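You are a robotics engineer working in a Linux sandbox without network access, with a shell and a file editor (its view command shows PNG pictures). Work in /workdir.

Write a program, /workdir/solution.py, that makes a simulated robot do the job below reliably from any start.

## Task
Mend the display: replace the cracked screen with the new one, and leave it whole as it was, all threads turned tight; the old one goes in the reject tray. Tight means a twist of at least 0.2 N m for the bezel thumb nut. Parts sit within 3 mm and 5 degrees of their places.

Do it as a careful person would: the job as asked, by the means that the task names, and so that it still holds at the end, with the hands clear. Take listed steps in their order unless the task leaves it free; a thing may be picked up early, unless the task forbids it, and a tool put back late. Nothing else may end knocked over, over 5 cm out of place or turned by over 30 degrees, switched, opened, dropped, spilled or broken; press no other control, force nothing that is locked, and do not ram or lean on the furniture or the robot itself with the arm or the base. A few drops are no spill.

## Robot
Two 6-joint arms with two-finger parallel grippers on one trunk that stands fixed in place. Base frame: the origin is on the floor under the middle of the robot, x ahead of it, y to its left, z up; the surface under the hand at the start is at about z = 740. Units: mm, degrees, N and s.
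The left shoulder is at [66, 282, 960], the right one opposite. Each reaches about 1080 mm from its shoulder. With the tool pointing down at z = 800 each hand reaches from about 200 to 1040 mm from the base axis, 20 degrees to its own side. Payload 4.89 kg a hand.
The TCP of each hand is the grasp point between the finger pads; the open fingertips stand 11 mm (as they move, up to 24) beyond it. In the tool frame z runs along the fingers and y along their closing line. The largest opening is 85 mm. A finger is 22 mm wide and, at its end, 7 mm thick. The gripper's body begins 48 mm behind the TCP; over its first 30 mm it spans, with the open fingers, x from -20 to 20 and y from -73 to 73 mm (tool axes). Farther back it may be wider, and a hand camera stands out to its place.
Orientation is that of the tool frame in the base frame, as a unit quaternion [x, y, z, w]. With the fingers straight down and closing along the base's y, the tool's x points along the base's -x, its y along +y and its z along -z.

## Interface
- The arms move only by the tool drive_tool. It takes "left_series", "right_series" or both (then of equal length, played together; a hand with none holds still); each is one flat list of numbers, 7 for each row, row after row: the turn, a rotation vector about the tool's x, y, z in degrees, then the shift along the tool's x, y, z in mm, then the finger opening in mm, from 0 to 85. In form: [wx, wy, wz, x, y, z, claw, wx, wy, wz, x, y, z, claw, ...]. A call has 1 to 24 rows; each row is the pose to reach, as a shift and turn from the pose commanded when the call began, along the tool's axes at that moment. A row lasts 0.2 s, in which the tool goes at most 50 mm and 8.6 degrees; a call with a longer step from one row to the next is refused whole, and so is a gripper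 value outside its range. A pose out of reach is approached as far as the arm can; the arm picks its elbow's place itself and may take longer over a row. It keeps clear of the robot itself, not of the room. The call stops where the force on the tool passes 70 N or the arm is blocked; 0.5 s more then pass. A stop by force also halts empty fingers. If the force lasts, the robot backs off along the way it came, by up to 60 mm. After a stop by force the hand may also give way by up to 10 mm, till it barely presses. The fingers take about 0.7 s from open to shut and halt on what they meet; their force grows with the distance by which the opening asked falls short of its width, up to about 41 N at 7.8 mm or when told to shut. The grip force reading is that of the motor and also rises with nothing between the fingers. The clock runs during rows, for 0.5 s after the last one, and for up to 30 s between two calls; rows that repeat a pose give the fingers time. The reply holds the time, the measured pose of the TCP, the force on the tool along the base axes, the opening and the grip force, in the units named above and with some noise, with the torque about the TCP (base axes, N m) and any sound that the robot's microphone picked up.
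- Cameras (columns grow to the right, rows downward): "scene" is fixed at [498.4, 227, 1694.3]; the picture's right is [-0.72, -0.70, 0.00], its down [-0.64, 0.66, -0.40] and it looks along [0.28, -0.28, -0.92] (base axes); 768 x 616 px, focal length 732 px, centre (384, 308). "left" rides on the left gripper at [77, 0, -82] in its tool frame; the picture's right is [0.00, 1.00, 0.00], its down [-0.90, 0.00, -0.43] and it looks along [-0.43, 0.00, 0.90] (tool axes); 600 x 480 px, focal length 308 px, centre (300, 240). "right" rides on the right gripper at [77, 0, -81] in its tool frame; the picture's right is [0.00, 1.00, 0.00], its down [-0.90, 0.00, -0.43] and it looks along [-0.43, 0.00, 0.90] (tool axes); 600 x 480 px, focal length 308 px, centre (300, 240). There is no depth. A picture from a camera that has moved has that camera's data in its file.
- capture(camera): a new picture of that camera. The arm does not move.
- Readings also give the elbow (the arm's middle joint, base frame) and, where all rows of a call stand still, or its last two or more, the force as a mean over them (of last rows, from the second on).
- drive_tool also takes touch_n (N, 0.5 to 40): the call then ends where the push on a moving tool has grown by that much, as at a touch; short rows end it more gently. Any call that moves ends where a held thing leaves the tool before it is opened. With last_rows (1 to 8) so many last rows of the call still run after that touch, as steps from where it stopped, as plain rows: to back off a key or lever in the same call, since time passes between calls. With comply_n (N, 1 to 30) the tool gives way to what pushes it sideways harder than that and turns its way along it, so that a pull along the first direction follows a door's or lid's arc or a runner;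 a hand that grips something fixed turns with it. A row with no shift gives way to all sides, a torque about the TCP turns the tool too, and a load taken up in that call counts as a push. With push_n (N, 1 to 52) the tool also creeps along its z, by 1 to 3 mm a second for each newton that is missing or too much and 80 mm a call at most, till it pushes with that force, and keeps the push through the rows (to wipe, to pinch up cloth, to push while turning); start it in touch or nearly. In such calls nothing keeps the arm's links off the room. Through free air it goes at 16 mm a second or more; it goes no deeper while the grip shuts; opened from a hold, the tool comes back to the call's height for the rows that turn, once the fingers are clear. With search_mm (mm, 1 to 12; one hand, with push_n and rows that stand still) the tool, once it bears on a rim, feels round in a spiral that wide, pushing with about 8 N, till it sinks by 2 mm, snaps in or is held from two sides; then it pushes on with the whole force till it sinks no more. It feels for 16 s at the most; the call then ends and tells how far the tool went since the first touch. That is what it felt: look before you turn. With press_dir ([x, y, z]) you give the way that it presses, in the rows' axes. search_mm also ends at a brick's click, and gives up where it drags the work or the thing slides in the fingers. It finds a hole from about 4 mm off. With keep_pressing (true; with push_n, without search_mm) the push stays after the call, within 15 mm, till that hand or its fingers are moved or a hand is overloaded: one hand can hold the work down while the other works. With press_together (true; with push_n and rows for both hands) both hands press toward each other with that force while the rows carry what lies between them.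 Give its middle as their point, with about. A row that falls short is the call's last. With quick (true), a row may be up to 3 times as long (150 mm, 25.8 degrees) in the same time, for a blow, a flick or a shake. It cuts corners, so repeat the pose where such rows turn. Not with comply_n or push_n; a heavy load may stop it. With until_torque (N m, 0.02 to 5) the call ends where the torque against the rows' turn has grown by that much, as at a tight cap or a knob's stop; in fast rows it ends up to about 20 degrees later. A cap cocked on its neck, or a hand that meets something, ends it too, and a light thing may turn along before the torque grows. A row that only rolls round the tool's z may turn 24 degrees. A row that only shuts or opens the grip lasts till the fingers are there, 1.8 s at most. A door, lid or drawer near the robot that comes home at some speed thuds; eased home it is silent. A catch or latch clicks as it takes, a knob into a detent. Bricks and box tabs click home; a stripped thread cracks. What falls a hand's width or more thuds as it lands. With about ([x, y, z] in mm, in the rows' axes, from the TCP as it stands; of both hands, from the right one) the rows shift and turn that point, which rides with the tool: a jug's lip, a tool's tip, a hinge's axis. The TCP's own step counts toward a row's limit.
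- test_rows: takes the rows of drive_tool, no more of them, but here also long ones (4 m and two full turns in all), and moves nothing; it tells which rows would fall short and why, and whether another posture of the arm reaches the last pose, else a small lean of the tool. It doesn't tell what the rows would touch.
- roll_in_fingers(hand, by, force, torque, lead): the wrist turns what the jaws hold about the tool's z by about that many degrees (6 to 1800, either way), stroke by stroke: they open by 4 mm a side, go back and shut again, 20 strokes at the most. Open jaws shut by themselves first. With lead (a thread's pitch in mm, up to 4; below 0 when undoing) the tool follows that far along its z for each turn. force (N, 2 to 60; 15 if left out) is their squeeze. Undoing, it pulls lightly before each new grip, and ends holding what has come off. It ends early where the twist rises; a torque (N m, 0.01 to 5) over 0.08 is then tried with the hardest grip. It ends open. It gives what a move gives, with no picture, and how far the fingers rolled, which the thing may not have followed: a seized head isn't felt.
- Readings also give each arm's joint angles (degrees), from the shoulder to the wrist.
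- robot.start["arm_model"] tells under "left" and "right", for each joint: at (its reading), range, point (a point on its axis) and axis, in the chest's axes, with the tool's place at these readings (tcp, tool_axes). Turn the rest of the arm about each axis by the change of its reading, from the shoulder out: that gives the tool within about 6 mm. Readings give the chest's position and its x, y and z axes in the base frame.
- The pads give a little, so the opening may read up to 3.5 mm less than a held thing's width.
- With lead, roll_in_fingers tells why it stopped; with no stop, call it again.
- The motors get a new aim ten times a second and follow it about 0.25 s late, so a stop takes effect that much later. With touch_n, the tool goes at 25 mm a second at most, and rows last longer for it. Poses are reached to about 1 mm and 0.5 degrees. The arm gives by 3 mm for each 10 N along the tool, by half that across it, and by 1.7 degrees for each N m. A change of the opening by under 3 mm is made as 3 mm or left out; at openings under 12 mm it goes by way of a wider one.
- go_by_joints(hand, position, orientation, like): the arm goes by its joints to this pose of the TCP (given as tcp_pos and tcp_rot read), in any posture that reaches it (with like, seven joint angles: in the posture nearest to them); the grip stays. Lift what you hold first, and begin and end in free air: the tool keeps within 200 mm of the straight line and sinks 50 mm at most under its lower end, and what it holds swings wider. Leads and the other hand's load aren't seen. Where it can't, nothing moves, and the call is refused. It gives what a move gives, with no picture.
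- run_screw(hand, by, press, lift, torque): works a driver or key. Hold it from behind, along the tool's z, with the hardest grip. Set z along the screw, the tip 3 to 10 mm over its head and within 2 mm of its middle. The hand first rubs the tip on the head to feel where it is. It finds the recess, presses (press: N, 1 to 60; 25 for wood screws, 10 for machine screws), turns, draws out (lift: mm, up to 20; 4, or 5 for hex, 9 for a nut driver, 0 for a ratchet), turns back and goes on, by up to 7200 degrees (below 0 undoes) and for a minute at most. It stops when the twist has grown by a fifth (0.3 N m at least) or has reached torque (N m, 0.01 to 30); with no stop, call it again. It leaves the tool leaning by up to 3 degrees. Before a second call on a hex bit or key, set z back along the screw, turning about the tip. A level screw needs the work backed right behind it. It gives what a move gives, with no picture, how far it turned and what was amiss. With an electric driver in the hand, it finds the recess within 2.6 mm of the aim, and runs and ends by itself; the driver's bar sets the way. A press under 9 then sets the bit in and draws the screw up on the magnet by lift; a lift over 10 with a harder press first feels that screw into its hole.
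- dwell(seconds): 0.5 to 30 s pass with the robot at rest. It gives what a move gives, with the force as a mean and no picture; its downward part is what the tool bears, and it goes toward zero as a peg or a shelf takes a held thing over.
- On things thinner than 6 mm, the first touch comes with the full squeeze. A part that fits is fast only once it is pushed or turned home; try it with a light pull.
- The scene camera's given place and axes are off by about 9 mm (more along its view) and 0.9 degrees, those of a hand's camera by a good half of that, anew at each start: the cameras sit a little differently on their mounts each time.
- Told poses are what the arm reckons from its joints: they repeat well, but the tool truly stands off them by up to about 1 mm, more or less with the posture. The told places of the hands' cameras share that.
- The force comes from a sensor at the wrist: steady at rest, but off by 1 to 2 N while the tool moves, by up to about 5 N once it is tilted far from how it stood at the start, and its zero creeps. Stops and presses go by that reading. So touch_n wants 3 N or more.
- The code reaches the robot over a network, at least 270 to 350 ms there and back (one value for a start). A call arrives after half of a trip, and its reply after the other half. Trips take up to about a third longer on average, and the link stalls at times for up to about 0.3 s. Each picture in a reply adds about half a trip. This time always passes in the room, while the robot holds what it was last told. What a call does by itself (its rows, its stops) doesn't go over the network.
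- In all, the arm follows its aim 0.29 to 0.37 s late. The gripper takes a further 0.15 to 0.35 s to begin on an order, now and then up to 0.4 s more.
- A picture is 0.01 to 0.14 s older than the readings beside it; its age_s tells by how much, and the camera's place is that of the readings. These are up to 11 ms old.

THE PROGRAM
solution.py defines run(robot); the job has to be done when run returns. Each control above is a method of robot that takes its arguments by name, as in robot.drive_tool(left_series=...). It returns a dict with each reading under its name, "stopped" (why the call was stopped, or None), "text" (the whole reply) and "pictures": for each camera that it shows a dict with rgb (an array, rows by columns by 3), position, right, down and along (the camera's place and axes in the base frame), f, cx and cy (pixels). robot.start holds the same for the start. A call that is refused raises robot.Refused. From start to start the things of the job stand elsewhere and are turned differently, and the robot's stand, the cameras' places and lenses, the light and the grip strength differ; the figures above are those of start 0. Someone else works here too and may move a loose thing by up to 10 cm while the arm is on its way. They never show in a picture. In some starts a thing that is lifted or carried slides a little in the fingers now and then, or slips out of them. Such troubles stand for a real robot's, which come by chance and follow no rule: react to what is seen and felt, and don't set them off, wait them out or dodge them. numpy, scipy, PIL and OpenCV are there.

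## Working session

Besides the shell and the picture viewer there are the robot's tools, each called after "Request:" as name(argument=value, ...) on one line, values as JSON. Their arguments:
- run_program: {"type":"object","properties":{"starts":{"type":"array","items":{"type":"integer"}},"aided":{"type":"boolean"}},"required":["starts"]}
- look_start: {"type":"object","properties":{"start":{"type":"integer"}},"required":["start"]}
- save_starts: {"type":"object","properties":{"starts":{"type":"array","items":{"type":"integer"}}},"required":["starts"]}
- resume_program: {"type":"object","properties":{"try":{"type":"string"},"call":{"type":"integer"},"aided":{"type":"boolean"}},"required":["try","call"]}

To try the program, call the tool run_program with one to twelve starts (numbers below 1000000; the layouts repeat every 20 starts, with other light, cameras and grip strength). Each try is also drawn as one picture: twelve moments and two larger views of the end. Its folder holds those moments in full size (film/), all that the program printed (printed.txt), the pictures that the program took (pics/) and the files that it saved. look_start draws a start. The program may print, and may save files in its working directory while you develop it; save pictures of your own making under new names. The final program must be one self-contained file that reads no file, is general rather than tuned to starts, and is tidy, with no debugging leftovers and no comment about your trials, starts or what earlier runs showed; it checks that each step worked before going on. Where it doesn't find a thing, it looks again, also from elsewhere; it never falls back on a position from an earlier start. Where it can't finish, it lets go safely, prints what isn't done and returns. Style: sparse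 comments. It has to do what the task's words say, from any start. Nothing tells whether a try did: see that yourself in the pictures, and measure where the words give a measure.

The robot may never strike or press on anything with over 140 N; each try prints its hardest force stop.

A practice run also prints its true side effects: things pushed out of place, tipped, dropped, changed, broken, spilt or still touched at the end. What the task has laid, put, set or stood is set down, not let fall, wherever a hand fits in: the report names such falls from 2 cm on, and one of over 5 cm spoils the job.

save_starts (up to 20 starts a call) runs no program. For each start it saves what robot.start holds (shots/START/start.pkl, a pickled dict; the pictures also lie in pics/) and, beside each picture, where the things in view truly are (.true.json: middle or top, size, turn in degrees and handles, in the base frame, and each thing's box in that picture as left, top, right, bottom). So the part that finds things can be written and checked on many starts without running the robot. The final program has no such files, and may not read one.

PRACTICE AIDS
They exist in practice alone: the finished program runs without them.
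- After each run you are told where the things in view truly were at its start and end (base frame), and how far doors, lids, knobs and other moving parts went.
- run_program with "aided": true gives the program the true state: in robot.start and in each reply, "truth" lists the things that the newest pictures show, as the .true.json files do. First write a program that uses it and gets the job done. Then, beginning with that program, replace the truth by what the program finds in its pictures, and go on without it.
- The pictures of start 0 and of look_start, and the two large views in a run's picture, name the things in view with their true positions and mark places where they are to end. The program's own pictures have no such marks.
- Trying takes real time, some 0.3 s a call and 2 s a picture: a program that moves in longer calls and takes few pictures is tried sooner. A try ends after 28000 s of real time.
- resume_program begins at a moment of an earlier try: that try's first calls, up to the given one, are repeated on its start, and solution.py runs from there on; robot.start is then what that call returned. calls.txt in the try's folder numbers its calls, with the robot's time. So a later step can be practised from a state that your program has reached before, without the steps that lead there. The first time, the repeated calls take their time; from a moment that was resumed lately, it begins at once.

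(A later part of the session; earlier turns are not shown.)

Request:
run_program(starts=[0,3,5])

```text
start 0: the program ran to its end; ended at 76 s after 53 calls; force stops 0; side effects: none; picture: runs/007_start0/film.png
truly, at the start (base frame, mm): new screen middle [703.0, -185.0, 763.0], turned -90.0 degrees; display window middle [763.0, 75.0, 779.0], turned -90.0 degrees; display bezel middle [763.0, 75.0, 777.0], turned -90.0 degrees; bezel thumb nut middle [763.0, 159.0, 796.0], turned -90.0 degrees; bezel thumb nut middle [763.0, -9.0, 796.0], turned -90.0 degrees; cracked screen middle [763.0, 75.0, 772.0], turned -90.0 degrees; reject tray top [843.0, -185.0, 754.0], turned -90.0 degrees; reject tray middle [843.0, -185.0, 763.0], turned -90.0 degrees; display housing middle [763.0, 75.0, 774.0], turned -90.0 degrees; display work board middle [803.0, 75.0, 766.0], turned -90.0 degrees
truly, at the end (base frame, mm): new screen middle [703.0, -185.0, 763.0], turned -90.0 degrees; display window middle [763.0, 75.0, 779.0], turned -90.0 degrees; display bezel middle [763.0, 75.0, 777.0], turned -90.0 degrees; bezel thumb nut middle [763.0, 159.0, 796.0], turned -90.0 degrees; bezel thumb nut middle [763.0, -9.0, 796.0], turned -90.0 degrees; cracked screen middle [763.0, 75.0, 772.0], turned -90.0 degrees; reject tray top [843.0, -185.0, 754.0], turned -90.0 degrees; display housing middle [763.0, 75.0, 774.0], turned -90.0 degrees; display work board middle [803.0, 75.0, 766.0], turned -90.0 degrees; reject tray middle [843.0, -185.0, 763.0], turned -90.0 degrees; display leaflet middle [1077.0, 78.0, 873.0], turned -90.0 degrees
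 -0.  ]
 25.4 step [ 0.  -0.3  0. ] err [ 0.3 -0.3 -0.1] [-0.24 -0.08 -0.  ]
 26.7 step [ 0.  -0.3  0. ] err [0.3 0.1 0. ] [-0.24 -0.08 -0.  ]
 27.9 step [ 0.  -0.3  0. ] err [-0.1 -0.4  0.2] [-0.24 -0.08 -0.  ]
 29.2 step [0. 1. 0.] err [ 0.4 -0.6 -0.1] [-0.24 -0.08 -0.  ]
 30.5 step [ 0. -1.  0.] err [-0.3 -0.4  0.2] [-0.24 -0.08 -0.  ]
 31.7 step [0.  0.  0.3] err [-0.3 -0.4 -0.1] [-0.24 -0.08 -0.  ]
 33.0 step [0.  0.  0.3] err [-0.3 -0.4 -0.4] [-0.24 -0.08 -0.  ]
 34.3 step [0.  0.  0.3] err [-0.5 -0.3  0. ] [-0.24 -0.08 -0.  ]
 35.5 step [0.  0.  0.3] err [-0.5 -0.3 -0.3] [-0.24 -0.08 -0.  ]
 36.9 step [ 0.   0.  -0.3] err [-0.5 -0.3  0. ] [-0.24 -0.08 -0.  ]
 38.2 step [ 0.   0.  -0.3] err [-0.5 -0.3  0.3] [-0.24 -0.08 -0.  ]
 39.4 step [ 0.   0.  -0.3] err [-0.4 -0.3 -0.2] [-0.24 -0.08 -0.  ]
 40.7 step [ 0.   0.  -0.3] err [-0.4 -0.3  0.1] [-0.24 -0.08 -0.  ]
 42.0 step [0. 0. 1.] err [-0.4 -0.5  0.1] [-0.24 -0.08 -0.  ]
 43.3 step [ 0.  0. -1.] err [-0.3 -0.5  0.2] [-0.24 -0.08 -0.  ]
yaw 44.6 step [0. 0. 0.] err [-0.3 -0.4  0.3] [-0.24 -0.08 -0.2 ]
yaw 45.9 step [0. 0. 0.] err [-0.3 -0.5  0.3] [-0.24 -0.08  0.09]
yaw 47.2 step [0. 0. 0.] err [-0.3 -0.5  0.3] [-0.24 -0.08 -0.11]
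yaw 48.4 step [0. 0. 0.] err [-0.3 -0.5  0.3] [-0.24 -0.08  0.09]
yaw 49.7 step [0. 0. 0.] err [-0.3 -0.5  0.3] [-0.24 -0.08  0.29]
yaw 50.9 step [0. 0. 0.] err [-0.3 -0.5  0.3] [-0.24 -0.08 -0.  ]
dn 52.4 step [ 0.  0. -5.] err [-0.2 -0.4  0.3] [-0.24 -0.08 -0.  ]
dn 53.8 step [ 0.  0. -5.] err [0.4 0.2 0.4] [-0.24 -0.08 -0.  ]
dn 55.3 step [ 0.  0. -5.] err [-0.2 -0.2  0.3] [-0.24 -0.08 -0.  ]
dn 56.7 step [ 0.  0. -5.] err [-0.1 -0.2 -0.2] [-0.24 -0.08 -0.  ]
dn touch 58.1 step [ 0.  0. -5.] err [-0.1 -0.3  0.3] [-0.24 -0.08 -0.  ]
dn touch 59.6 step [ 0.  0. -5.] err [ 0.1 -0.7  0.4] [-0.24 -0.08 -0.  ]
dn touch 61.1 step [ 0.  0. -5.] err [-0.1 -0.3 -0.2] [-0.24 -0.08 -0.  ]
big 62.6 step [ 0. 40. 20.] err [-0.6 -0.4 -0.6] [-0.32 -0.16 -0.  ]
still 63.9 step [0. 0. 0.] err [-0.5 -0.3 -0.1] [-0.24 -0.08 -0.  ]
big hold 66.0 step [  0. -40.   0.] err [-0.1 -0.3 -0.2] [-0.24 -0.08 -0.  ]
slow 68.7 step [  0.   0. -20.] err [-0.1 -0.5  0.2] [-0.24 -0.08 -0.  ]
big 70.2 step [ 0. 40. 20.] err [-0.3 -0.8 -0.7] [-0.32 -0.16 -0.  ]
still 71.4 step [0. 0. 0.] err [-0.1 -0.9 -0.6] [-0.24 -0.08 -0.  ]
big hold 73.5 step [  0. -40.   0.] err [-0.2  0.2  0.1] [-0.24 -0.08 -0.  ]
slow 76.2 step [  0.   0. -20.] err [0.1 0.2 0.3] [-0.24 -0.08 -0.  ]
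real 78.37086296081543 19:47:01

start 3: the program ran to its end; ended at 74 s after 53 calls; force stops 0; side effects: none; picture: runs/007_start3/film.png
truly, at the start (base frame, mm): new screen middle [653.0, -185.0, 763.0], turned -90.0 degrees; display window middle [713.0, 75.0, 779.0], turned -90.0 degrees; display bezel middle [713.0, 75.0, 777.0], turned -90.0 degrees; bezel thumb nut middle [713.0, 159.0, 796.0], turned -90.0 degrees; bezel thumb nut middle [713.0, -9.0, 796.0], turned -90.0 degrees; cracked screen middle [713.0, 75.0, 772.0], turned -90.0 degrees; reject tray top [793.0, -185.0, 754.0], turned -90.0 degrees; display housing middle [713.0, 75.0, 774.0], turned -90.0 degrees; display work board middle [753.0, 75.0, 766.0], turned -90.0 degrees; display leaflet middle [1033.0, 75.0, 873.0], turned -90.0 degrees; reject tray middle [793.0, -185.0, 763.0], turned -90.0 degrees
truly, at the end (base frame, mm): new screen middle [653.0, -185.0, 763.0], turned -90.0 degrees; display window middle [713.0, 75.0, 779.0], turned -90.0 degrees; display bezel middle [713.0, 75.0, 777.0], turned -90.0 degrees; bezel thumb nut middle [713.0, 159.0, 796.0], turned -90.0 degrees; bezel thumb nut middle [713.0, -9.0, 796.0], turned -90.0 degrees; cracked screen middle [713.0, 75.0, 772.0], turned -90.0 degrees; reject tray top [793.0, -185.0, 754.0], turned -90.0 degrees; display housing middle [713.0, 75.0, 774.0], turned -90.0 degrees; display work board middle [753.0, 75.0, 766.0], turned -90.0 degrees; reject tray middle [793.0, -185.0, 763.0], turned -90.0 degrees; display leaflet middle [1033.0, 75.0, 873.0], turned -90.0 degrees
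[-0.16 -0.   -0.  ]
 24.6 step [ 0.  -0.3  0. ] err [0.  0.8 0.1] [-0.16 -0.   -0.  ]
 25.9 step [ 0.  -0.3  0. ] err [0.6 0.4 0.1] [-0.16 -0.   -0.  ]
 27.1 step [ 0.  -0.3  0. ] err [0.7 0.8 0.2] [-0.16 -0.   -0.  ]
 28.4 step [0. 1. 0.] err [0.1 0.3 0. ] [-0.16 -0.   -0.  ]
 29.6 step [ 0. -1.  0.] err [-0.3 -0.2  0.2] [-0.16 -0.   -0.  ]
 30.8 step [0.  0.  0.3] err [-0.3 -0.2 -0.1] [-0.16 -0.   -0.  ]
 32.0 step [0.  0.  0.3] err [-0.3 -0.2 -0.4] [-0.16 -0.   -0.  ]
 33.3 step [0.  0.  0.3] err [-0.3 -0.2  0.1] [-0.16 -0.   -0.  ]
 34.5 step [0.  0.  0.3] err [-0.3 -0.2 -0.2] [-0.16 -0.   -0.  ]
 35.8 step [ 0.   0.  -0.3] err [-0.3 -0.2  0.1] [-0.16 -0.   -0.  ]
 37.1 step [ 0.   0.  -0.3] err [-0.3 -0.2  0.4] [-0.16 -0.   -0.  ]
 38.3 step [ 0.   0.  -0.3] err [-0.5 -0.2 -0.2] [-0.16 -0.   -0.  ]
 39.6 step [ 0.   0.  -0.3] err [-0.5 -0.2  0.1] [-0.16 -0.   -0.  ]
 40.9 step [0. 0. 1.] err [ 0.4  0.4 -0.2] [-0.16 -0.   -0.  ]
 42.1 step [ 0.  0. -1.] err [ 0.2  0.2 -0.2] [-0.16 -0.   -0.  ]
yaw 43.3 step [0. 0. 0.] err [ 0.2  0.2 -0.2] [-0.16 -0.   -0.2 ]
yaw 44.5 step [0. 0. 0.] err [ 0.2  0.2 -0.2] [-0.08  0.08  0.09]
yaw 45.6 step [0. 0. 0.] err [ 0.2  0.2 -0.2] [-0.08  0.08 -0.11]
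yaw 46.9 step [0. 0. 0.] err [ 0.2  0.2 -0.2] [-0.08  0.08  0.09]
yaw 48.2 step [0. 0. 0.] err [ 0.2  0.2 -0.2] [-0.08  0.08  0.29]
yaw 49.4 step [0. 0. 0.] err [ 0.2  0.2 -0.2] [-0.16 -0.   -0.  ]
dn 50.7 step [ 0.  0. -5.] err [ 0.3  0.2 -0.1] [-0.16 -0.   -0.  ]
dn 52.1 step [ 0.  0. -5.] err [ 0.4  0.1 -0.3] [-0.16 -0.   -0.  ]
dn 53.6 step [ 0.  0. -5.] err [ 0.1 -0.1  0.1] [-0.16 -0.   -0.  ]
dn 55.0 step [ 0.  0. -5.] err [0.1 0.  0.5] [-0.16 -0.   -0.  ]
dn touch 56.4 step [ 0.  0. -5.] err [0.3 0.  0.3] [-0.16 -0.   -0.  ]
dn touch 57.9 step [ 0.  0. -5.] err [ 0.1  0.  -0.2] [-0.16 -0.   -0.  ]
dn touch 59.3 step [ 0.  0. -5.] err [ 0.2 -0.2  0. ] [-0.16 -0.   -0.  ]
big 60.9 step [ 0. 40. 20.] err [-0.3  0.2  0. ] [-0.16 -0.   -0.  ]
still 62.1 step [0. 0. 0.] err [ 0.1  0.3 -0.3] [-0.16 -0.   -0.  ]
big hold 64.1 step [  0. -40.   0.] err [-0.4  0.3  0.1] [-0.16 -0.   -0.  ]
slow 66.8 step [  0.   0. -20.] err [-0.2  0.3 -0.3] [-0.16 -0.   -0.  ]
big 68.2 step [ 0. 40. 20.] err [ 0.   0.5 -0.1] [-0.16 -0.   -0.  ]
still 69.4 step [0. 0. 0.] err [-0.1  0.2 -0.4] [-0.16 -0.   -0.  ]
big hold 71.5 step [  0. -40.   0.] err [-0.1  0.4  0.2] [-0.16 -0.   -0.  ]
slow 74.1 step [  0.   0. -20.] err [0.  0.1 0. ] [-0.16 -0.   -0.  ]
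real 73.00172185897827 19:46:56

start 5: the program ran to its end; ended at 73 s after 53 calls; force stops 0; side effects: none; picture: runs/007_start5/film.png
truly, at the start (base frame, mm): new screen middle [703.0, -185.0, 763.0], turned -90.0 degrees; display window middle [763.0, 75.0, 779.0], turned -90.0 degrees; display bezel middle [763.0, 75.0, 777.0], turned -90.0 degrees; bezel thumb nut middle [763.0, 159.0, 796.0], turned -90.0 degrees; bezel thumb nut middle [763.0, -9.0, 796.0], turned -90.0 degrees; cracked screen middle [763.0, 75.0, 772.0], turned -90.0 degrees; reject tray top [843.0, -185.0, 754.0], turned -90.0 degrees; reject tray middle [843.0, -185.0, 763.0], turned -90.0 degrees; display housing middle [763.0, 75.0, 774.0], turned -90.0 degrees; display work board middle [803.0, 75.0, 766.0], turned -90.0 degrees
truly, at the end (base frame, mm): new screen middle [703.0, -185.0, 763.0], turned -90.0 degrees; display window middle [763.0, 75.0, 779.0], turned -90.0 degrees; display bezel middle [763.0, 75.0, 777.0], turned -90.0 degrees; bezel thumb nut middle [763.0, 159.0, 796.0], turned -90.0 degrees; bezel thumb nut middle [763.0, -9.0, 796.0], turned -90.0 degrees; cracked screen middle [763.0, 75.0, 772.0], turned -90.0 degrees; reject tray top [843.0, -185.0, 754.0], turned -90.0 degrees; display housing middle [763.0, 75.0, 774.0], turned -90.0 degrees; display work board middle [803.0, 75.0, 766.0], turned -90.0 degrees; reject tray middle [843.0, -185.0, 763.0], turned -90.0 degrees; display leaflet middle [1083.0, 48.0, 873.0], turned -90.0 degrees
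.1  0. ] [-0.16 -0.    0.16]
 24.4 step [ 0.  -0.3  0. ] err [-0.2  0.4  0. ] [-0.16 -0.    0.16]
 25.5 step [ 0.  -0.3  0. ] err [-0.2  0.7  0. ] [-0.16 -0.    0.16]
 26.8 step [ 0.  -0.3  0. ] err [ 0.1 -0.1 -0.2] [0.   0.   0.16]
 28.0 step [0. 1. 0.] err [-0.3  0.  -0.4] [-0.16 -0.    0.16]
 29.2 step [ 0. -1.  0.] err [ 0.2  0.3 -0.3] [0.   0.   0.16]
 30.5 step [0.  0.  0.3] err [ 0.2  0.3 -0.6] [-0.16 -0.    0.16]
 31.7 step [0.  0.  0.3] err [0.1 0.2 0. ] [-0.16 -0.    0.16]
 32.9 step [0.  0.  0.3] err [ 0.1  0.2 -0.3] [-0.16 -0.    0.16]
 34.1 step [0.  0.  0.3] err [ 0.1  0.2 -0.6] [-0.16 -0.    0.16]
 35.3 step [ 0.   0.  -0.3] err [ 0.1  0.2 -0.3] [-0.16 -0.    0.16]
 36.5 step [ 0.   0.  -0.3] err [0.1 0.2 0. ] [-0.16 -0.    0.16]
 37.7 step [ 0.   0.  -0.3] err [ 0.2  0.  -0.5] [-0.16 -0.    0.16]
 38.9 step [ 0.   0.  -0.3] err [ 0.1  0.  -0.3] [-0.16 -0.    0.16]
 40.1 step [0. 0. 1.] err [ 0.   0.  -0.1] [-0.16 -0.    0.16]
 41.3 step [ 0.  0. -1.] err [ 0.1  0.1 -0.2] [-0.16 -0.    0.16]
yaw 42.5 step [0. 0. 0.] err [ 0.1  0.1 -0.2] [-0.16 -0.   -0.04]
yaw 43.6 step [0. 0. 0.] err [ 0.1  0.1 -0.2] [-0.16 -0.   -0.24]
yaw 44.8 step [0. 0. 0.] err [ 0.1  0.1 -0.2] [-0.16 -0.    0.05]
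yaw 46.1 step [0. 0. 0.] err [ 0.1  0.1 -0.2] [-0.16 -0.    0.25]
yaw 47.3 step [0. 0. 0.] err [ 0.1  0.1 -0.3] [-0.16 -0.   -0.04]
yaw 48.5 step [0. 0. 0.] err [ 0.1  0.1 -0.3] [-0.16 -0.    0.16]
dn 49.9 step [ 0.  0. -5.] err [ 0.3 -0.2  0.3] [-0.16 -0.    0.16]
dn 51.3 step [ 0.  0. -5.] err [ 0.  -0.1 -0.6] [-0.16 -0.    0.16]
dn 52.7 step [ 0.  0. -5.] err [ 0.1 -0.1 -0.3] [0.   0.   0.16]
dn 54.0 step [ 0.  0. -5.] err [ 0.  -0.2 -0.3] [-0.16 -0.    0.16]
dn touch 55.5 step [ 0.  0. -5.] err [ 0.1 -0.4  0.1] [0.   0.   0.16]
dn touch 56.9 step [ 0.  0. -5.] err [ 0.1 -0.2  0.4] [0.   0.   0.16]
dn touch 58.3 step [ 0.  0. -5.] err [ 0.  -0.2  0.1] [-0.16 -0.    0.16]
big 59.7 step [ 0. 40. 20.] err [ 0.1  0.3 -0.4] [-0.16 -0.    0.16]
still 61.0 step [0. 0. 0.] err [ 0.2  0.3 -0.4] [0.   0.   0.16]
big hold 63.0 step [  0. -40.   0.] err [ 0.3  0.1 -0.3] [-0.16 -0.    0.16]
slow 65.6 step [  0.   0. -20.] err [0.4 0.2 0.2] [-0.16 -0.    0.16]
big 67.0 step [ 0. 40. 20.] err [ 0.   0.6 -0.4] [-0.16 -0.    0.16]
still 68.2 step [0. 0. 0.] err [-0.1  0.3 -0.6] [0.   0.   0.16]
big hold 70.2 step [  0. -40.   0.] err [ 0.   0.4 -0.2] [-0.16 -0.    0.16]
slow 72.8 step [  0.   0. -20.] err [ 0.1  0.1 -0.2] [-0.16 -0.    0.16]
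real 71.28198409080505 19:46:54
```

```bash
cd /workdir; ls runs; cat runs/007*/printed.txt; tail -qn1 runs/00[789]*/printed.txt; tail -20 runs/008*/printed.txt
```

```text
002_start0
003_start0
004_start0
005_start0
006_start0
007_start0
007_start3
007_start5
 3.8 step [  65.4 -236.3 -156. ] err [-0.2 -0.4 -0.1] [-0.16 -0.   -0.  ]
 5.3 step [  0.   0. -40.] err [ 0.  -0.3  0.1] [-0.24 -0.08 -0.  ]
 6.6 step [0.3 0.  0. ] err [-0.4 -0.2  0.2] [-0.24 -0.08 -0.  ]
 7.8 step [0.3 0.  0. ] err [-0.7 -0.2  0.2] [-0.24 -0.08 -0.  ]
 9.1 step [0.3 0.  0. ] err [ 0.2 -0.1  0. ] [-0.24 -0.08 -0.  ]
 10.3 step [0.3 0.  0. ] err [-0.1 -0.2  0.1] [-0.24 -0.08 -0.  ]
 11.7 step [-0.3  0.   0. ] err [ 0.2 -0.2  0. ] [-0.24 -0.08 -0.  ]
 12.9 step [-0.3  0.   0. ] err [ 0.5 -0.2  0. ] [-0.24 -0.08 -0.  ]
 14.1 step [-0.3  0.   0. ] err [ 0.8 -0.2  0. ] [-0.24 -0.08 -0.  ]
 15.4 step [-0.3  0.   0. ] err [-0.5 -0.3  0.1] [-0.24 -0.08 -0.  ]
 16.7 step [1. 0. 0.] err [ 0.1 -0.1  0.1] [-0.24 -0.08 -0.  ]
 17.9 step [-1.  0.  0.] err [-0.1 -0.3  0.3] [-0.24 -0.08 -0.  ]
 19.2 step [0.  0.3 0. ] err [-0.2 -0.5  0.2] [-0.24 -0.08 -0.  ]
 20.4 step [0.  0.3 0. ] err [ 0.3 -0.1  0. ] [-0.24 -0.08 -0.  ]
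 21.7 step [0.  0.3 0. ] err [ 0.4 -0.4  0. ] [-0.24 -0.08 -0.  ]
 23.0 step [0.  0.3 0. ] err [-0.5 -0.1  0.3] [-0.24 -0.08 -0.  ]
 24.2 step [ 0.  -0.3  0. ] err [-0.6  0.2  0.3] [-0.24 -0.08 -0.  ]
 25.4 step [ 0.  -0.3  0. ] err [ 0.3 -0.3 -0.1] [-0.24 -0.08 -0.  ]
 26.7 step [ 0.  -0.3  0. ] err [0.3 0.1 0. ] [-0.24 -0.08 -0.  ]
 27.9 step [ 0.  -0.3  0. ] err [-0.1 -0.4  0.2] [-0.24 -0.08 -0.  ]
 29.2 step [0. 1. 0.] err [ 0.4 -0.6 -0.1] [-0.24 -0.08 -0.  ]
 30.5 step [ 0. -1.  0.] err [-0.3 -0.4  0.2] [-0.24 -0.08 -0.  ]
 31.7 step [0.  0.  0.3] err [-0.3 -0.4 -0.1] [-0.24 -0.08 -0.  ]
 33.0 step [0.  0.  0.3] err [-0.3 -0.4 -0.4] [-0.24 -0.08 -0.  ]
 34.3 step [0.  0.  0.3] err [-0.5 -0.3  0. ] [-0.24 -0.08 -0.  ]
 35.5 step [0.  0.  0.3] err [-0.5 -0.3 -0.3] [-0.24 -0.08 -0.  ]
 36.9 step [ 0.   0.  -0.3] err [-0.5 -0.3  0. ] [-0.24 -0.08 -0.  ]
 38.2 step [ 0.   0.  -0.3] err [-0.5 -0.3  0.3] [-0.24 -0.08 -0.  ]
 39.4 step [ 0.   0.  -0.3] err [-0.4 -0.3 -0.2] [-0.24 -0.08 -0.  ]
 40.7 step [ 0.   0.  -0.3] err [-0.4 -0.3  0.1] [-0.24 -0.08 -0.  ]
 42.0 step [0. 0. 1.] err [-0.4 -0.5  0.1] [-0.24 -0.08 -0.  ]
 43.3 step [ 0.  0. -1.] err [-0.3 -0.5  0.2] [-0.24 -0.08 -0.  ]
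yaw 44.6 step [0. 0. 0.] err [-0.3 -0.4  0.3] [-0.24 -0.08 -0.2 ]
yaw 45.9 step [0. 0. 0.] err [-0.3 -0.5  0.3] [-0.24 -0.08  0.09]
yaw 47.2 step [0. 0. 0.] err [-0.3 -0.5  0.3] [-0.24 -0.08 -0.11]
yaw 48.4 step [0. 0. 0.] err [-0.3 -0.5  0.3] [-0.24 -0.08  0.09]
yaw 49.7 step [0. 0. 0.] err [-0.3 -0.5  0.3] [-0.24 -0.08  0.29]
yaw 50.9 step [0. 0. 0.] err [-0.3 -0.5  0.3] [-0.24 -0.08 -0.  ]
dn 52.4 step [ 0.  0. -5.] err [-0.2 -0.4  0.3] [-0.24 -0.08 -0.  ]
dn 53.8 step [ 0.  0. -5.] err [0.4 0.2 0.4] [-0.24 -0.08 -0.  ]
dn 55.3 step [ 0.  0. -5.] err [-0.2 -0.2  0.3] [-0.24 -0.08 -0.  ]
dn 56.7 step [ 0.  0. -5.] err [-0.1 -0.2 -0.2] [-0.24 -0.08 -0.  ]
dn touch 58.1 step [ 0.  0. -5.] err [-0.1 -0.3  0.3] [-0.24 -0.08 -0.  ]
dn touch 59.6 step [ 0.  0. -5.] err [ 0.1 -0.7  0.4] [-0.24 -0.08 -0.  ]
dn touch 61.1 step [ 0.  0. -5.] err [-0.1 -0.3 -0.2] [-0.24 -0.08 -0.  ]
big 62.6 step [ 0. 40. 20.] err [-0.6 -0.4 -0.6] [-0.32 -0.16 -0.  ]
still 63.9 step [0. 0. 0.] err [-0.5 -0.3 -0.1] [-0.24 -0.08 -0.  ]
big hold 66.0 step [  0. -40.   0.] err [-0.1 -0.3 -0.2] [-0.24 -0.08 -0.  ]
slow 68.7 step [  0.   0. -20.] err [-0.1 -0.5  0.2] [-0.24 -0.08 -0.  ]
big 70.2 step [ 0. 40. 20.] err [-0.3 -0.8 -0.7] [-0.32 -0.16 -0.  ]
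still 71.4 step [0. 0. 0.] err [-0.1 -0.9 -0.6] [-0.24 -0.08 -0.  ]
big hold 73.5 step [  0. -40.   0.] err [-0.2  0.2  0.1] [-0.24 -0.08 -0.  ]
slow 76.2 step [  0.   0. -20.] err [0.1 0.2 0.3] [-0.24 -0.08 -0.  ]
real 78.37086296081543 19:47:01
 3.8 step [  76.4 -179.9 -128.1] err [ 0.   0.  -0.5] [ 0.08  0.24 -0.16]
 5.1 step [  0.   0. -40.] err [0.1 0.3 0.2] [-0.16 -0.   -0.  ]
 6.3 step [0.3 0.  0. ] err [-0.2  0.4  0.3] [-0.16 -0.   -0.  ]
 7.6 step [0.3 0.  0. ] err [-0.5  0.4  0.3] [-0.16 -0.   -0.  ]
 8.8 step [0.3 0.  0. ] err [0.4 0.2 0.1] [-0.16 -0.   -0.  ]
 10.0 step [0.3 0.  0. ] err [0.1 0.1 0.1] [-0.16 -0.   -0.  ]
 11.3 step [-0.3  0.   0. ] err [0.4 0.1 0.1] [-0.16 -0.   -0.  ]
 12.5 step [-0.3  0.   0. ] err [0.7 0.1 0.1] [-0.16 -0.   -0.  ]
 13.7 step [-0.3  0.   0. ] err [-0.1  0.3  0.1] [-0.16 -0.   -0.  ]
 14.9 step [-0.3  0.   0. ] err [ 0.2  0.3 -0.1] [-0.16 -0.   -0.  ]
 16.1 step [1. 0. 0.] err [0.3 0.  0. ] [-0.16 -0.   -0.  ]
 17.3 step [-1.  0.  0.] err [-0.1  0.3  0. ] [-0.16 -0.   -0.  ]
 18.5 step [0.  0.3 0. ] err [-0.2  0.  -0.1] [-0.16 -0.   -0.  ]
 19.7 step [0.  0.3 0. ] err [-0.2 -0.3 -0.1] [-0.16 -0.   -0.  ]
 20.9 step [0.  0.3 0. ] err [0.1 0.7 0.2] [-0.16 -0.   -0.  ]
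 22.2 step [0.  0.3 0. ] err [0.  0.2 0. ] [-0.16 -0.   -0.  ]
 23.4 step [ 0.  -0.3  0. ] err [0.  0.5 0.1] [-0.16 -0.   -0.  ]
 24.6 step [ 0.  -0.3  0. ] err [0.  0.8 0.1] [-0.16 -0.   -0.  ]
 25.9 step [ 0.  -0.3  0. ] err [0.6 0.4 0.1] [-0.16 -0.   -0.  ]
 27.1 step [ 0.  -0.3  0. ] err [0.7 0.8 0.2] [-0.16 -0.   -0.  ]
 28.4 step [0. 1. 0.] err [0.1 0.3 0. ] [-0.16 -0.   -0.  ]
 29.6 step [ 0. -1.  0.] err [-0.3 -0.2  0.2] [-0.16 -0.   -0.  ]
 30.8 step [0.  0.  0.3] err [-0.3 -0.2 -0.1] [-0.16 -0.   -0.  ]
 32.0 step [0.  0.  0.3] err [-0.3 -0.2 -0.4] [-0.16 -0.   -0.  ]
 33.3 step [0.  0.  0.3] err [-0.3 -0.2  0.1] [-0.16 -0.   -0.  ]
 34.5 step [0.  0.  0.3] err [-0.3 -0.2 -0.2] [-0.16 -0.   -0.  ]
 35.8 step [ 0.   0.  -0.3] err [-0.3 -0.2  0.1] [-0.16 -0.   -0.  ]
 37.1 step [ 0.   0.  -0.3] err [-0.3 -0.2  0.4] [-0.16 -0.   -0.  ]
 38.3 step [ 0.   0.  -0.3] err [-0.5 -0.2 -0.2] [-0.16 -0.   -0.  ]
 39.6 step [ 0.   0.  -0.3] err [-0.5 -0.2  0.1] [-0.16 -0.   -0.  ]
 40.9 step [0. 0. 1.] err [ 0.4  0.4 -0.2] [-0.16 -0.   -0.  ]
 42.1 step [ 0.  0. -1.] err [ 0.2  0.2 -0.2] [-0.16 -0.   -0.  ]
yaw 43.3 step [0. 0. 0.] err [ 0.2  0.2 -0.2] [-0.16 -0.   -0.2 ]
yaw 44.5 step [0. 0. 0.] err [ 0.2  0.2 -0.2] [-0.08  0.08  0.09]
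yaw 45.6 step [0. 0. 0.] err [ 0.2  0.2 -0.2] [-0.08  0.08 -0.11]
yaw 46.9 step [0. 0. 0.] err [ 0.2  0.2 -0.2] [-0.08  0.08  0.09]
yaw 48.2 step [0. 0. 0.] err [ 0.2  0.2 -0.2] [-0.08  0.08  0.29]
yaw 49.4 step [0. 0. 0.] err [ 0.2  0.2 -0.2] [-0.16 -0.   -0.  ]
dn 50.7 step [ 0.  0. -5.] err [ 0.3  0.2 -0.1] [-0.16 -0.   -0.  ]
dn 52.1 step [ 0.  0. -5.] err [ 0.4  0.1 -0.3] [-0.16 -0.   -0.  ]
dn 53.6 step [ 0.  0. -5.] err [ 0.1 -0.1  0.1] [-0.16 -0.   -0.  ]
dn 55.0 step [ 0.  0. -5.] err [0.1 0.  0.5] [-0.16 -0.   -0.  ]
dn touch 56.4 step [ 0.  0. -5.] err [0.3 0.  0.3] [-0.16 -0.   -0.  ]
dn touch 57.9 step [ 0.  0. -5.] err [ 0.1  0.  -0.2] [-0.16 -0.   -0.  ]
dn touch 59.3 step [ 0.  0. -5.] err [ 0.2 -0.2  0. ] [-0.16 -0.   -0.  ]
big 60.9 step [ 0. 40. 20.] err [-0.3  0.2  0. ] [-0.16 -0.   -0.  ]
still 62.1 step [0. 0. 0.] err [ 0.1  0.3 -0.3] [-0.16 -0.   -0.  ]
big hold 64.1 step [  0. -40.   0.] err [-0.4  0.3  0.1] [-0.16 -0.   -0.  ]
slow 66.8 step [  0.   0. -20.] err [-0.2  0.3 -0.3] [-0.16 -0.   -0.  ]
big 68.2 step [ 0. 40. 20.] err [ 0.   0.5 -0.1] [-0.16 -0.   -0.  ]
still 69.4 step [0. 0. 0.] err [-0.1  0.2 -0.4] [-0.16 -0.   -0.  ]
big hold 71.5 step [  0. -40.   0.] err [-0.1  0.4  0.2] [-0.16 -0.   -0.  ]
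slow 74.1 step [  0.   0. -20.] err [0.  0.1 0. ] [-0.16 -0.   -0.  ]
real 73.00172185897827 19:46:56
 3.7 step [ 204.1 -207.3  -91.2] err [-0.2 -0.2 -0.5] [-0.08  0.08  0.16]
 5.2 step [  0.   0. -40.] err [-0.2  0.3 -0.2] [-0.08  0.08  0.16]
 6.4 step [0.3 0.  0. ] err [-0.5  0.4 -0.1] [-0.16 -0.    0.16]
 7.6 step [0.3 0.  0. ] err [0.1 0.8 0. ] [-0.16 -0.    0.16]
 8.8 step [0.3 0.  0. ] err [-0.2  0.7  0.1] [-0.16 -0.    0.16]
 10.0 step [0.3 0.  0. ] err [ 0.  -0.2 -0.1] [0.   0.   0.16]
 11.2 step [-0.3  0.   0. ] err [ 0.3 -0.2  0. ] [-0.16 -0.    0.16]
 12.4 step [-0.3  0.   0. ] err [0.3 0.5 0.1] [-0.16 -0.    0.16]
 13.6 step [-0.3  0.   0. ] err [ 0.5  0.3 -0.1] [-0.16 -0.    0.16]
 14.8 step [-0.3  0.   0. ] err [ 0.2 -0.1  0.1] [-0.16 -0.    0.16]
 16.0 step [1. 0. 0.] err [ 0.2  0.7 -0.2] [0.   0.   0.16]
 17.2 step [-1.  0.  0.] err [ 0.1  0.1 -0.1] [-0.16 -0.    0.16]
 18.4 step [0.  0.3 0. ] err [ 0.1 -0.2 -0.1] [-0.16 -0.    0.16]
 19.6 step [0.  0.3 0. ] err [-0.1  0.4  0. ] [-0.16 -0.    0.16]
 20.8 step [0.  0.3 0. ] err [-0.2  0.1 -0.1] [-0.16 -0.    0.16]
 22.0 step [0.  0.3 0. ] err [-0.2 -0.2  0. ] [-0.16 -0.    0.16]
 23.2 step [ 0.  -0.3  0. ] err [-0.2  0.1  0. ] [-0.16 -0.    0.16]
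 24.4 step [ 0.  -0.3  0. ] err [-0.2  0.4  0. ] [-0.16 -0.    0.16]
 25.5 step [ 0.  -0.3  0. ] err [-0.2  0.7  0. ] [-0.16 -0.    0.16]
 26.8 step [ 0.  -0.3  0. ] err [ 0.1 -0.1 -0.2] [0.   0.   0.16]
 28.0 step [0. 1. 0.] err [-0.3  0.  -0.4] [-0.16 -0.    0.16]
 29.2 step [ 0. -1.  0.] err [ 0.2  0.3 -0.3] [0.   0.   0.16]
 30.5 step [0.  0.  0.3] err [ 0.2  0.3 -0.6] [-0.16 -0.    0.16]
 31.7 step [0.  0.  0.3] err [0.1 0.2 0. ] [-0.16 -0.    0.16]
 32.9 step [0.  0.  0.3] err [ 0.1  0.2 -0.3] [-0.16 -0.    0.16]
 34.1 step [0.  0.  0.3] err [ 0.1  0.2 -0.6] [-0.16 -0.    0.16]
 35.3 step [ 0.   0.  -0.3] err [ 0.1  0.2 -0.3] [-0.16 -0.    0.16]
 36.5 step [ 0.   0.  -0.3] err [0.1 0.2 0. ] [-0.16 -0.    0.16]
 37.7 step [ 0.   0.  -0.3] err [ 0.2  0.  -0.5] [-0.16 -0.    0.16]
 38.9 step [ 0.   0.  -0.3] err [ 0.1  0.  -0.3] [-0.16 -0.    0.16]
 40.1 step [0. 0. 1.] err [ 0.   0.  -0.1] [-0.16 -0.    0.16]
 41.3 step [ 0.  0. -1.] err [ 0.1  0.1 -0.2] [-0.16 -0.    0.16]
yaw 42.5 step [0. 0. 0.] err [ 0.1  0.1 -0.2] [-0.16 -0.   -0.04]
yaw 43.6 step [0. 0. 0.] err [ 0.1  0.1 -0.2] [-0.16 -0.   -0.24]
yaw 44.8 step [0. 0. 0.] err [ 0.1  0.1 -0.2] [-0.16 -0.    0.05]
yaw 46.1 step [0. 0. 0.] err [ 0.1  0.1 -0.2] [-0.16 -0.    0.25]
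yaw 47.3 step [0. 0. 0.] err [ 0.1  0.1 -0.3] [-0.16 -0.   -0.04]
yaw 48.5 step [0. 0. 0.] err [ 0.1  0.1 -0.3] [-0.16 -0.    0.16]
dn 49.9 step [ 0.  0. -5.] err [ 0.3 -0.2  0.3] [-0.16 -0.    0.16]
dn 51.3 step [ 0.  0. -5.] err [ 0.  -0.1 -0.6] [-0.16 -0.    0.16]
dn 52.7 step [ 0.  0. -5.] err [ 0.1 -0.1 -0.3] [0.   0.   0.16]
dn 54.0 step [ 0.  0. -5.] err [ 0.  -0.2 -0.3] [-0.16 -0.    0.16]
dn touch 55.5 step [ 0.  0. -5.] err [ 0.1 -0.4  0.1] [0.   0.   0.16]
dn touch 56.9 step [ 0.  0. -5.] err [ 0.1 -0.2  0.4] [0.   0.   0.16]
dn touch 58.3 step [ 0.  0. -5.] err [ 0.  -0.2  0.1] [-0.16 -0.    0.16]
big 59.7 step [ 0. 40. 20.] err [ 0.1  0.3 -0.4] [-0.16 -0.    0.16]
still 61.0 step [0. 0. 0.] err [ 0.2  0.3 -0.4] [0.   0.   0.16]
big hold 63.0 step [  0. -40.   0.] err [ 0.3  0.1 -0.3] [-0.16 -0.    0.16]
slow 65.6 step [  0.   0. -20.] err [0.4 0.2 0.2] [-0.16 -0.    0.16]
big 67.0 step [ 0. 40. 20.] err [ 0.   0.6 -0.4] [-0.16 -0.    0.16]
still 68.2 step [0. 0. 0.] err [-0.1  0.3 -0.6] [0.   0.   0.16]
big hold 70.2 step [  0. -40.   0.] err [ 0.   0.4 -0.2] [-0.16 -0.    0.16]
slow 72.8 step [  0.   0. -20.] err [ 0.1  0.1 -0.2] [-0.16 -0.    0.16]
real 71.28198409080505 19:46:54
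real 78.37086296081543 19:47:01
real 73.00172185897827 19:46:56
real 71.28198409080505 19:46:54tail: cannot open 'runs/008*/printed.txt' for reading: No such file or directory
```

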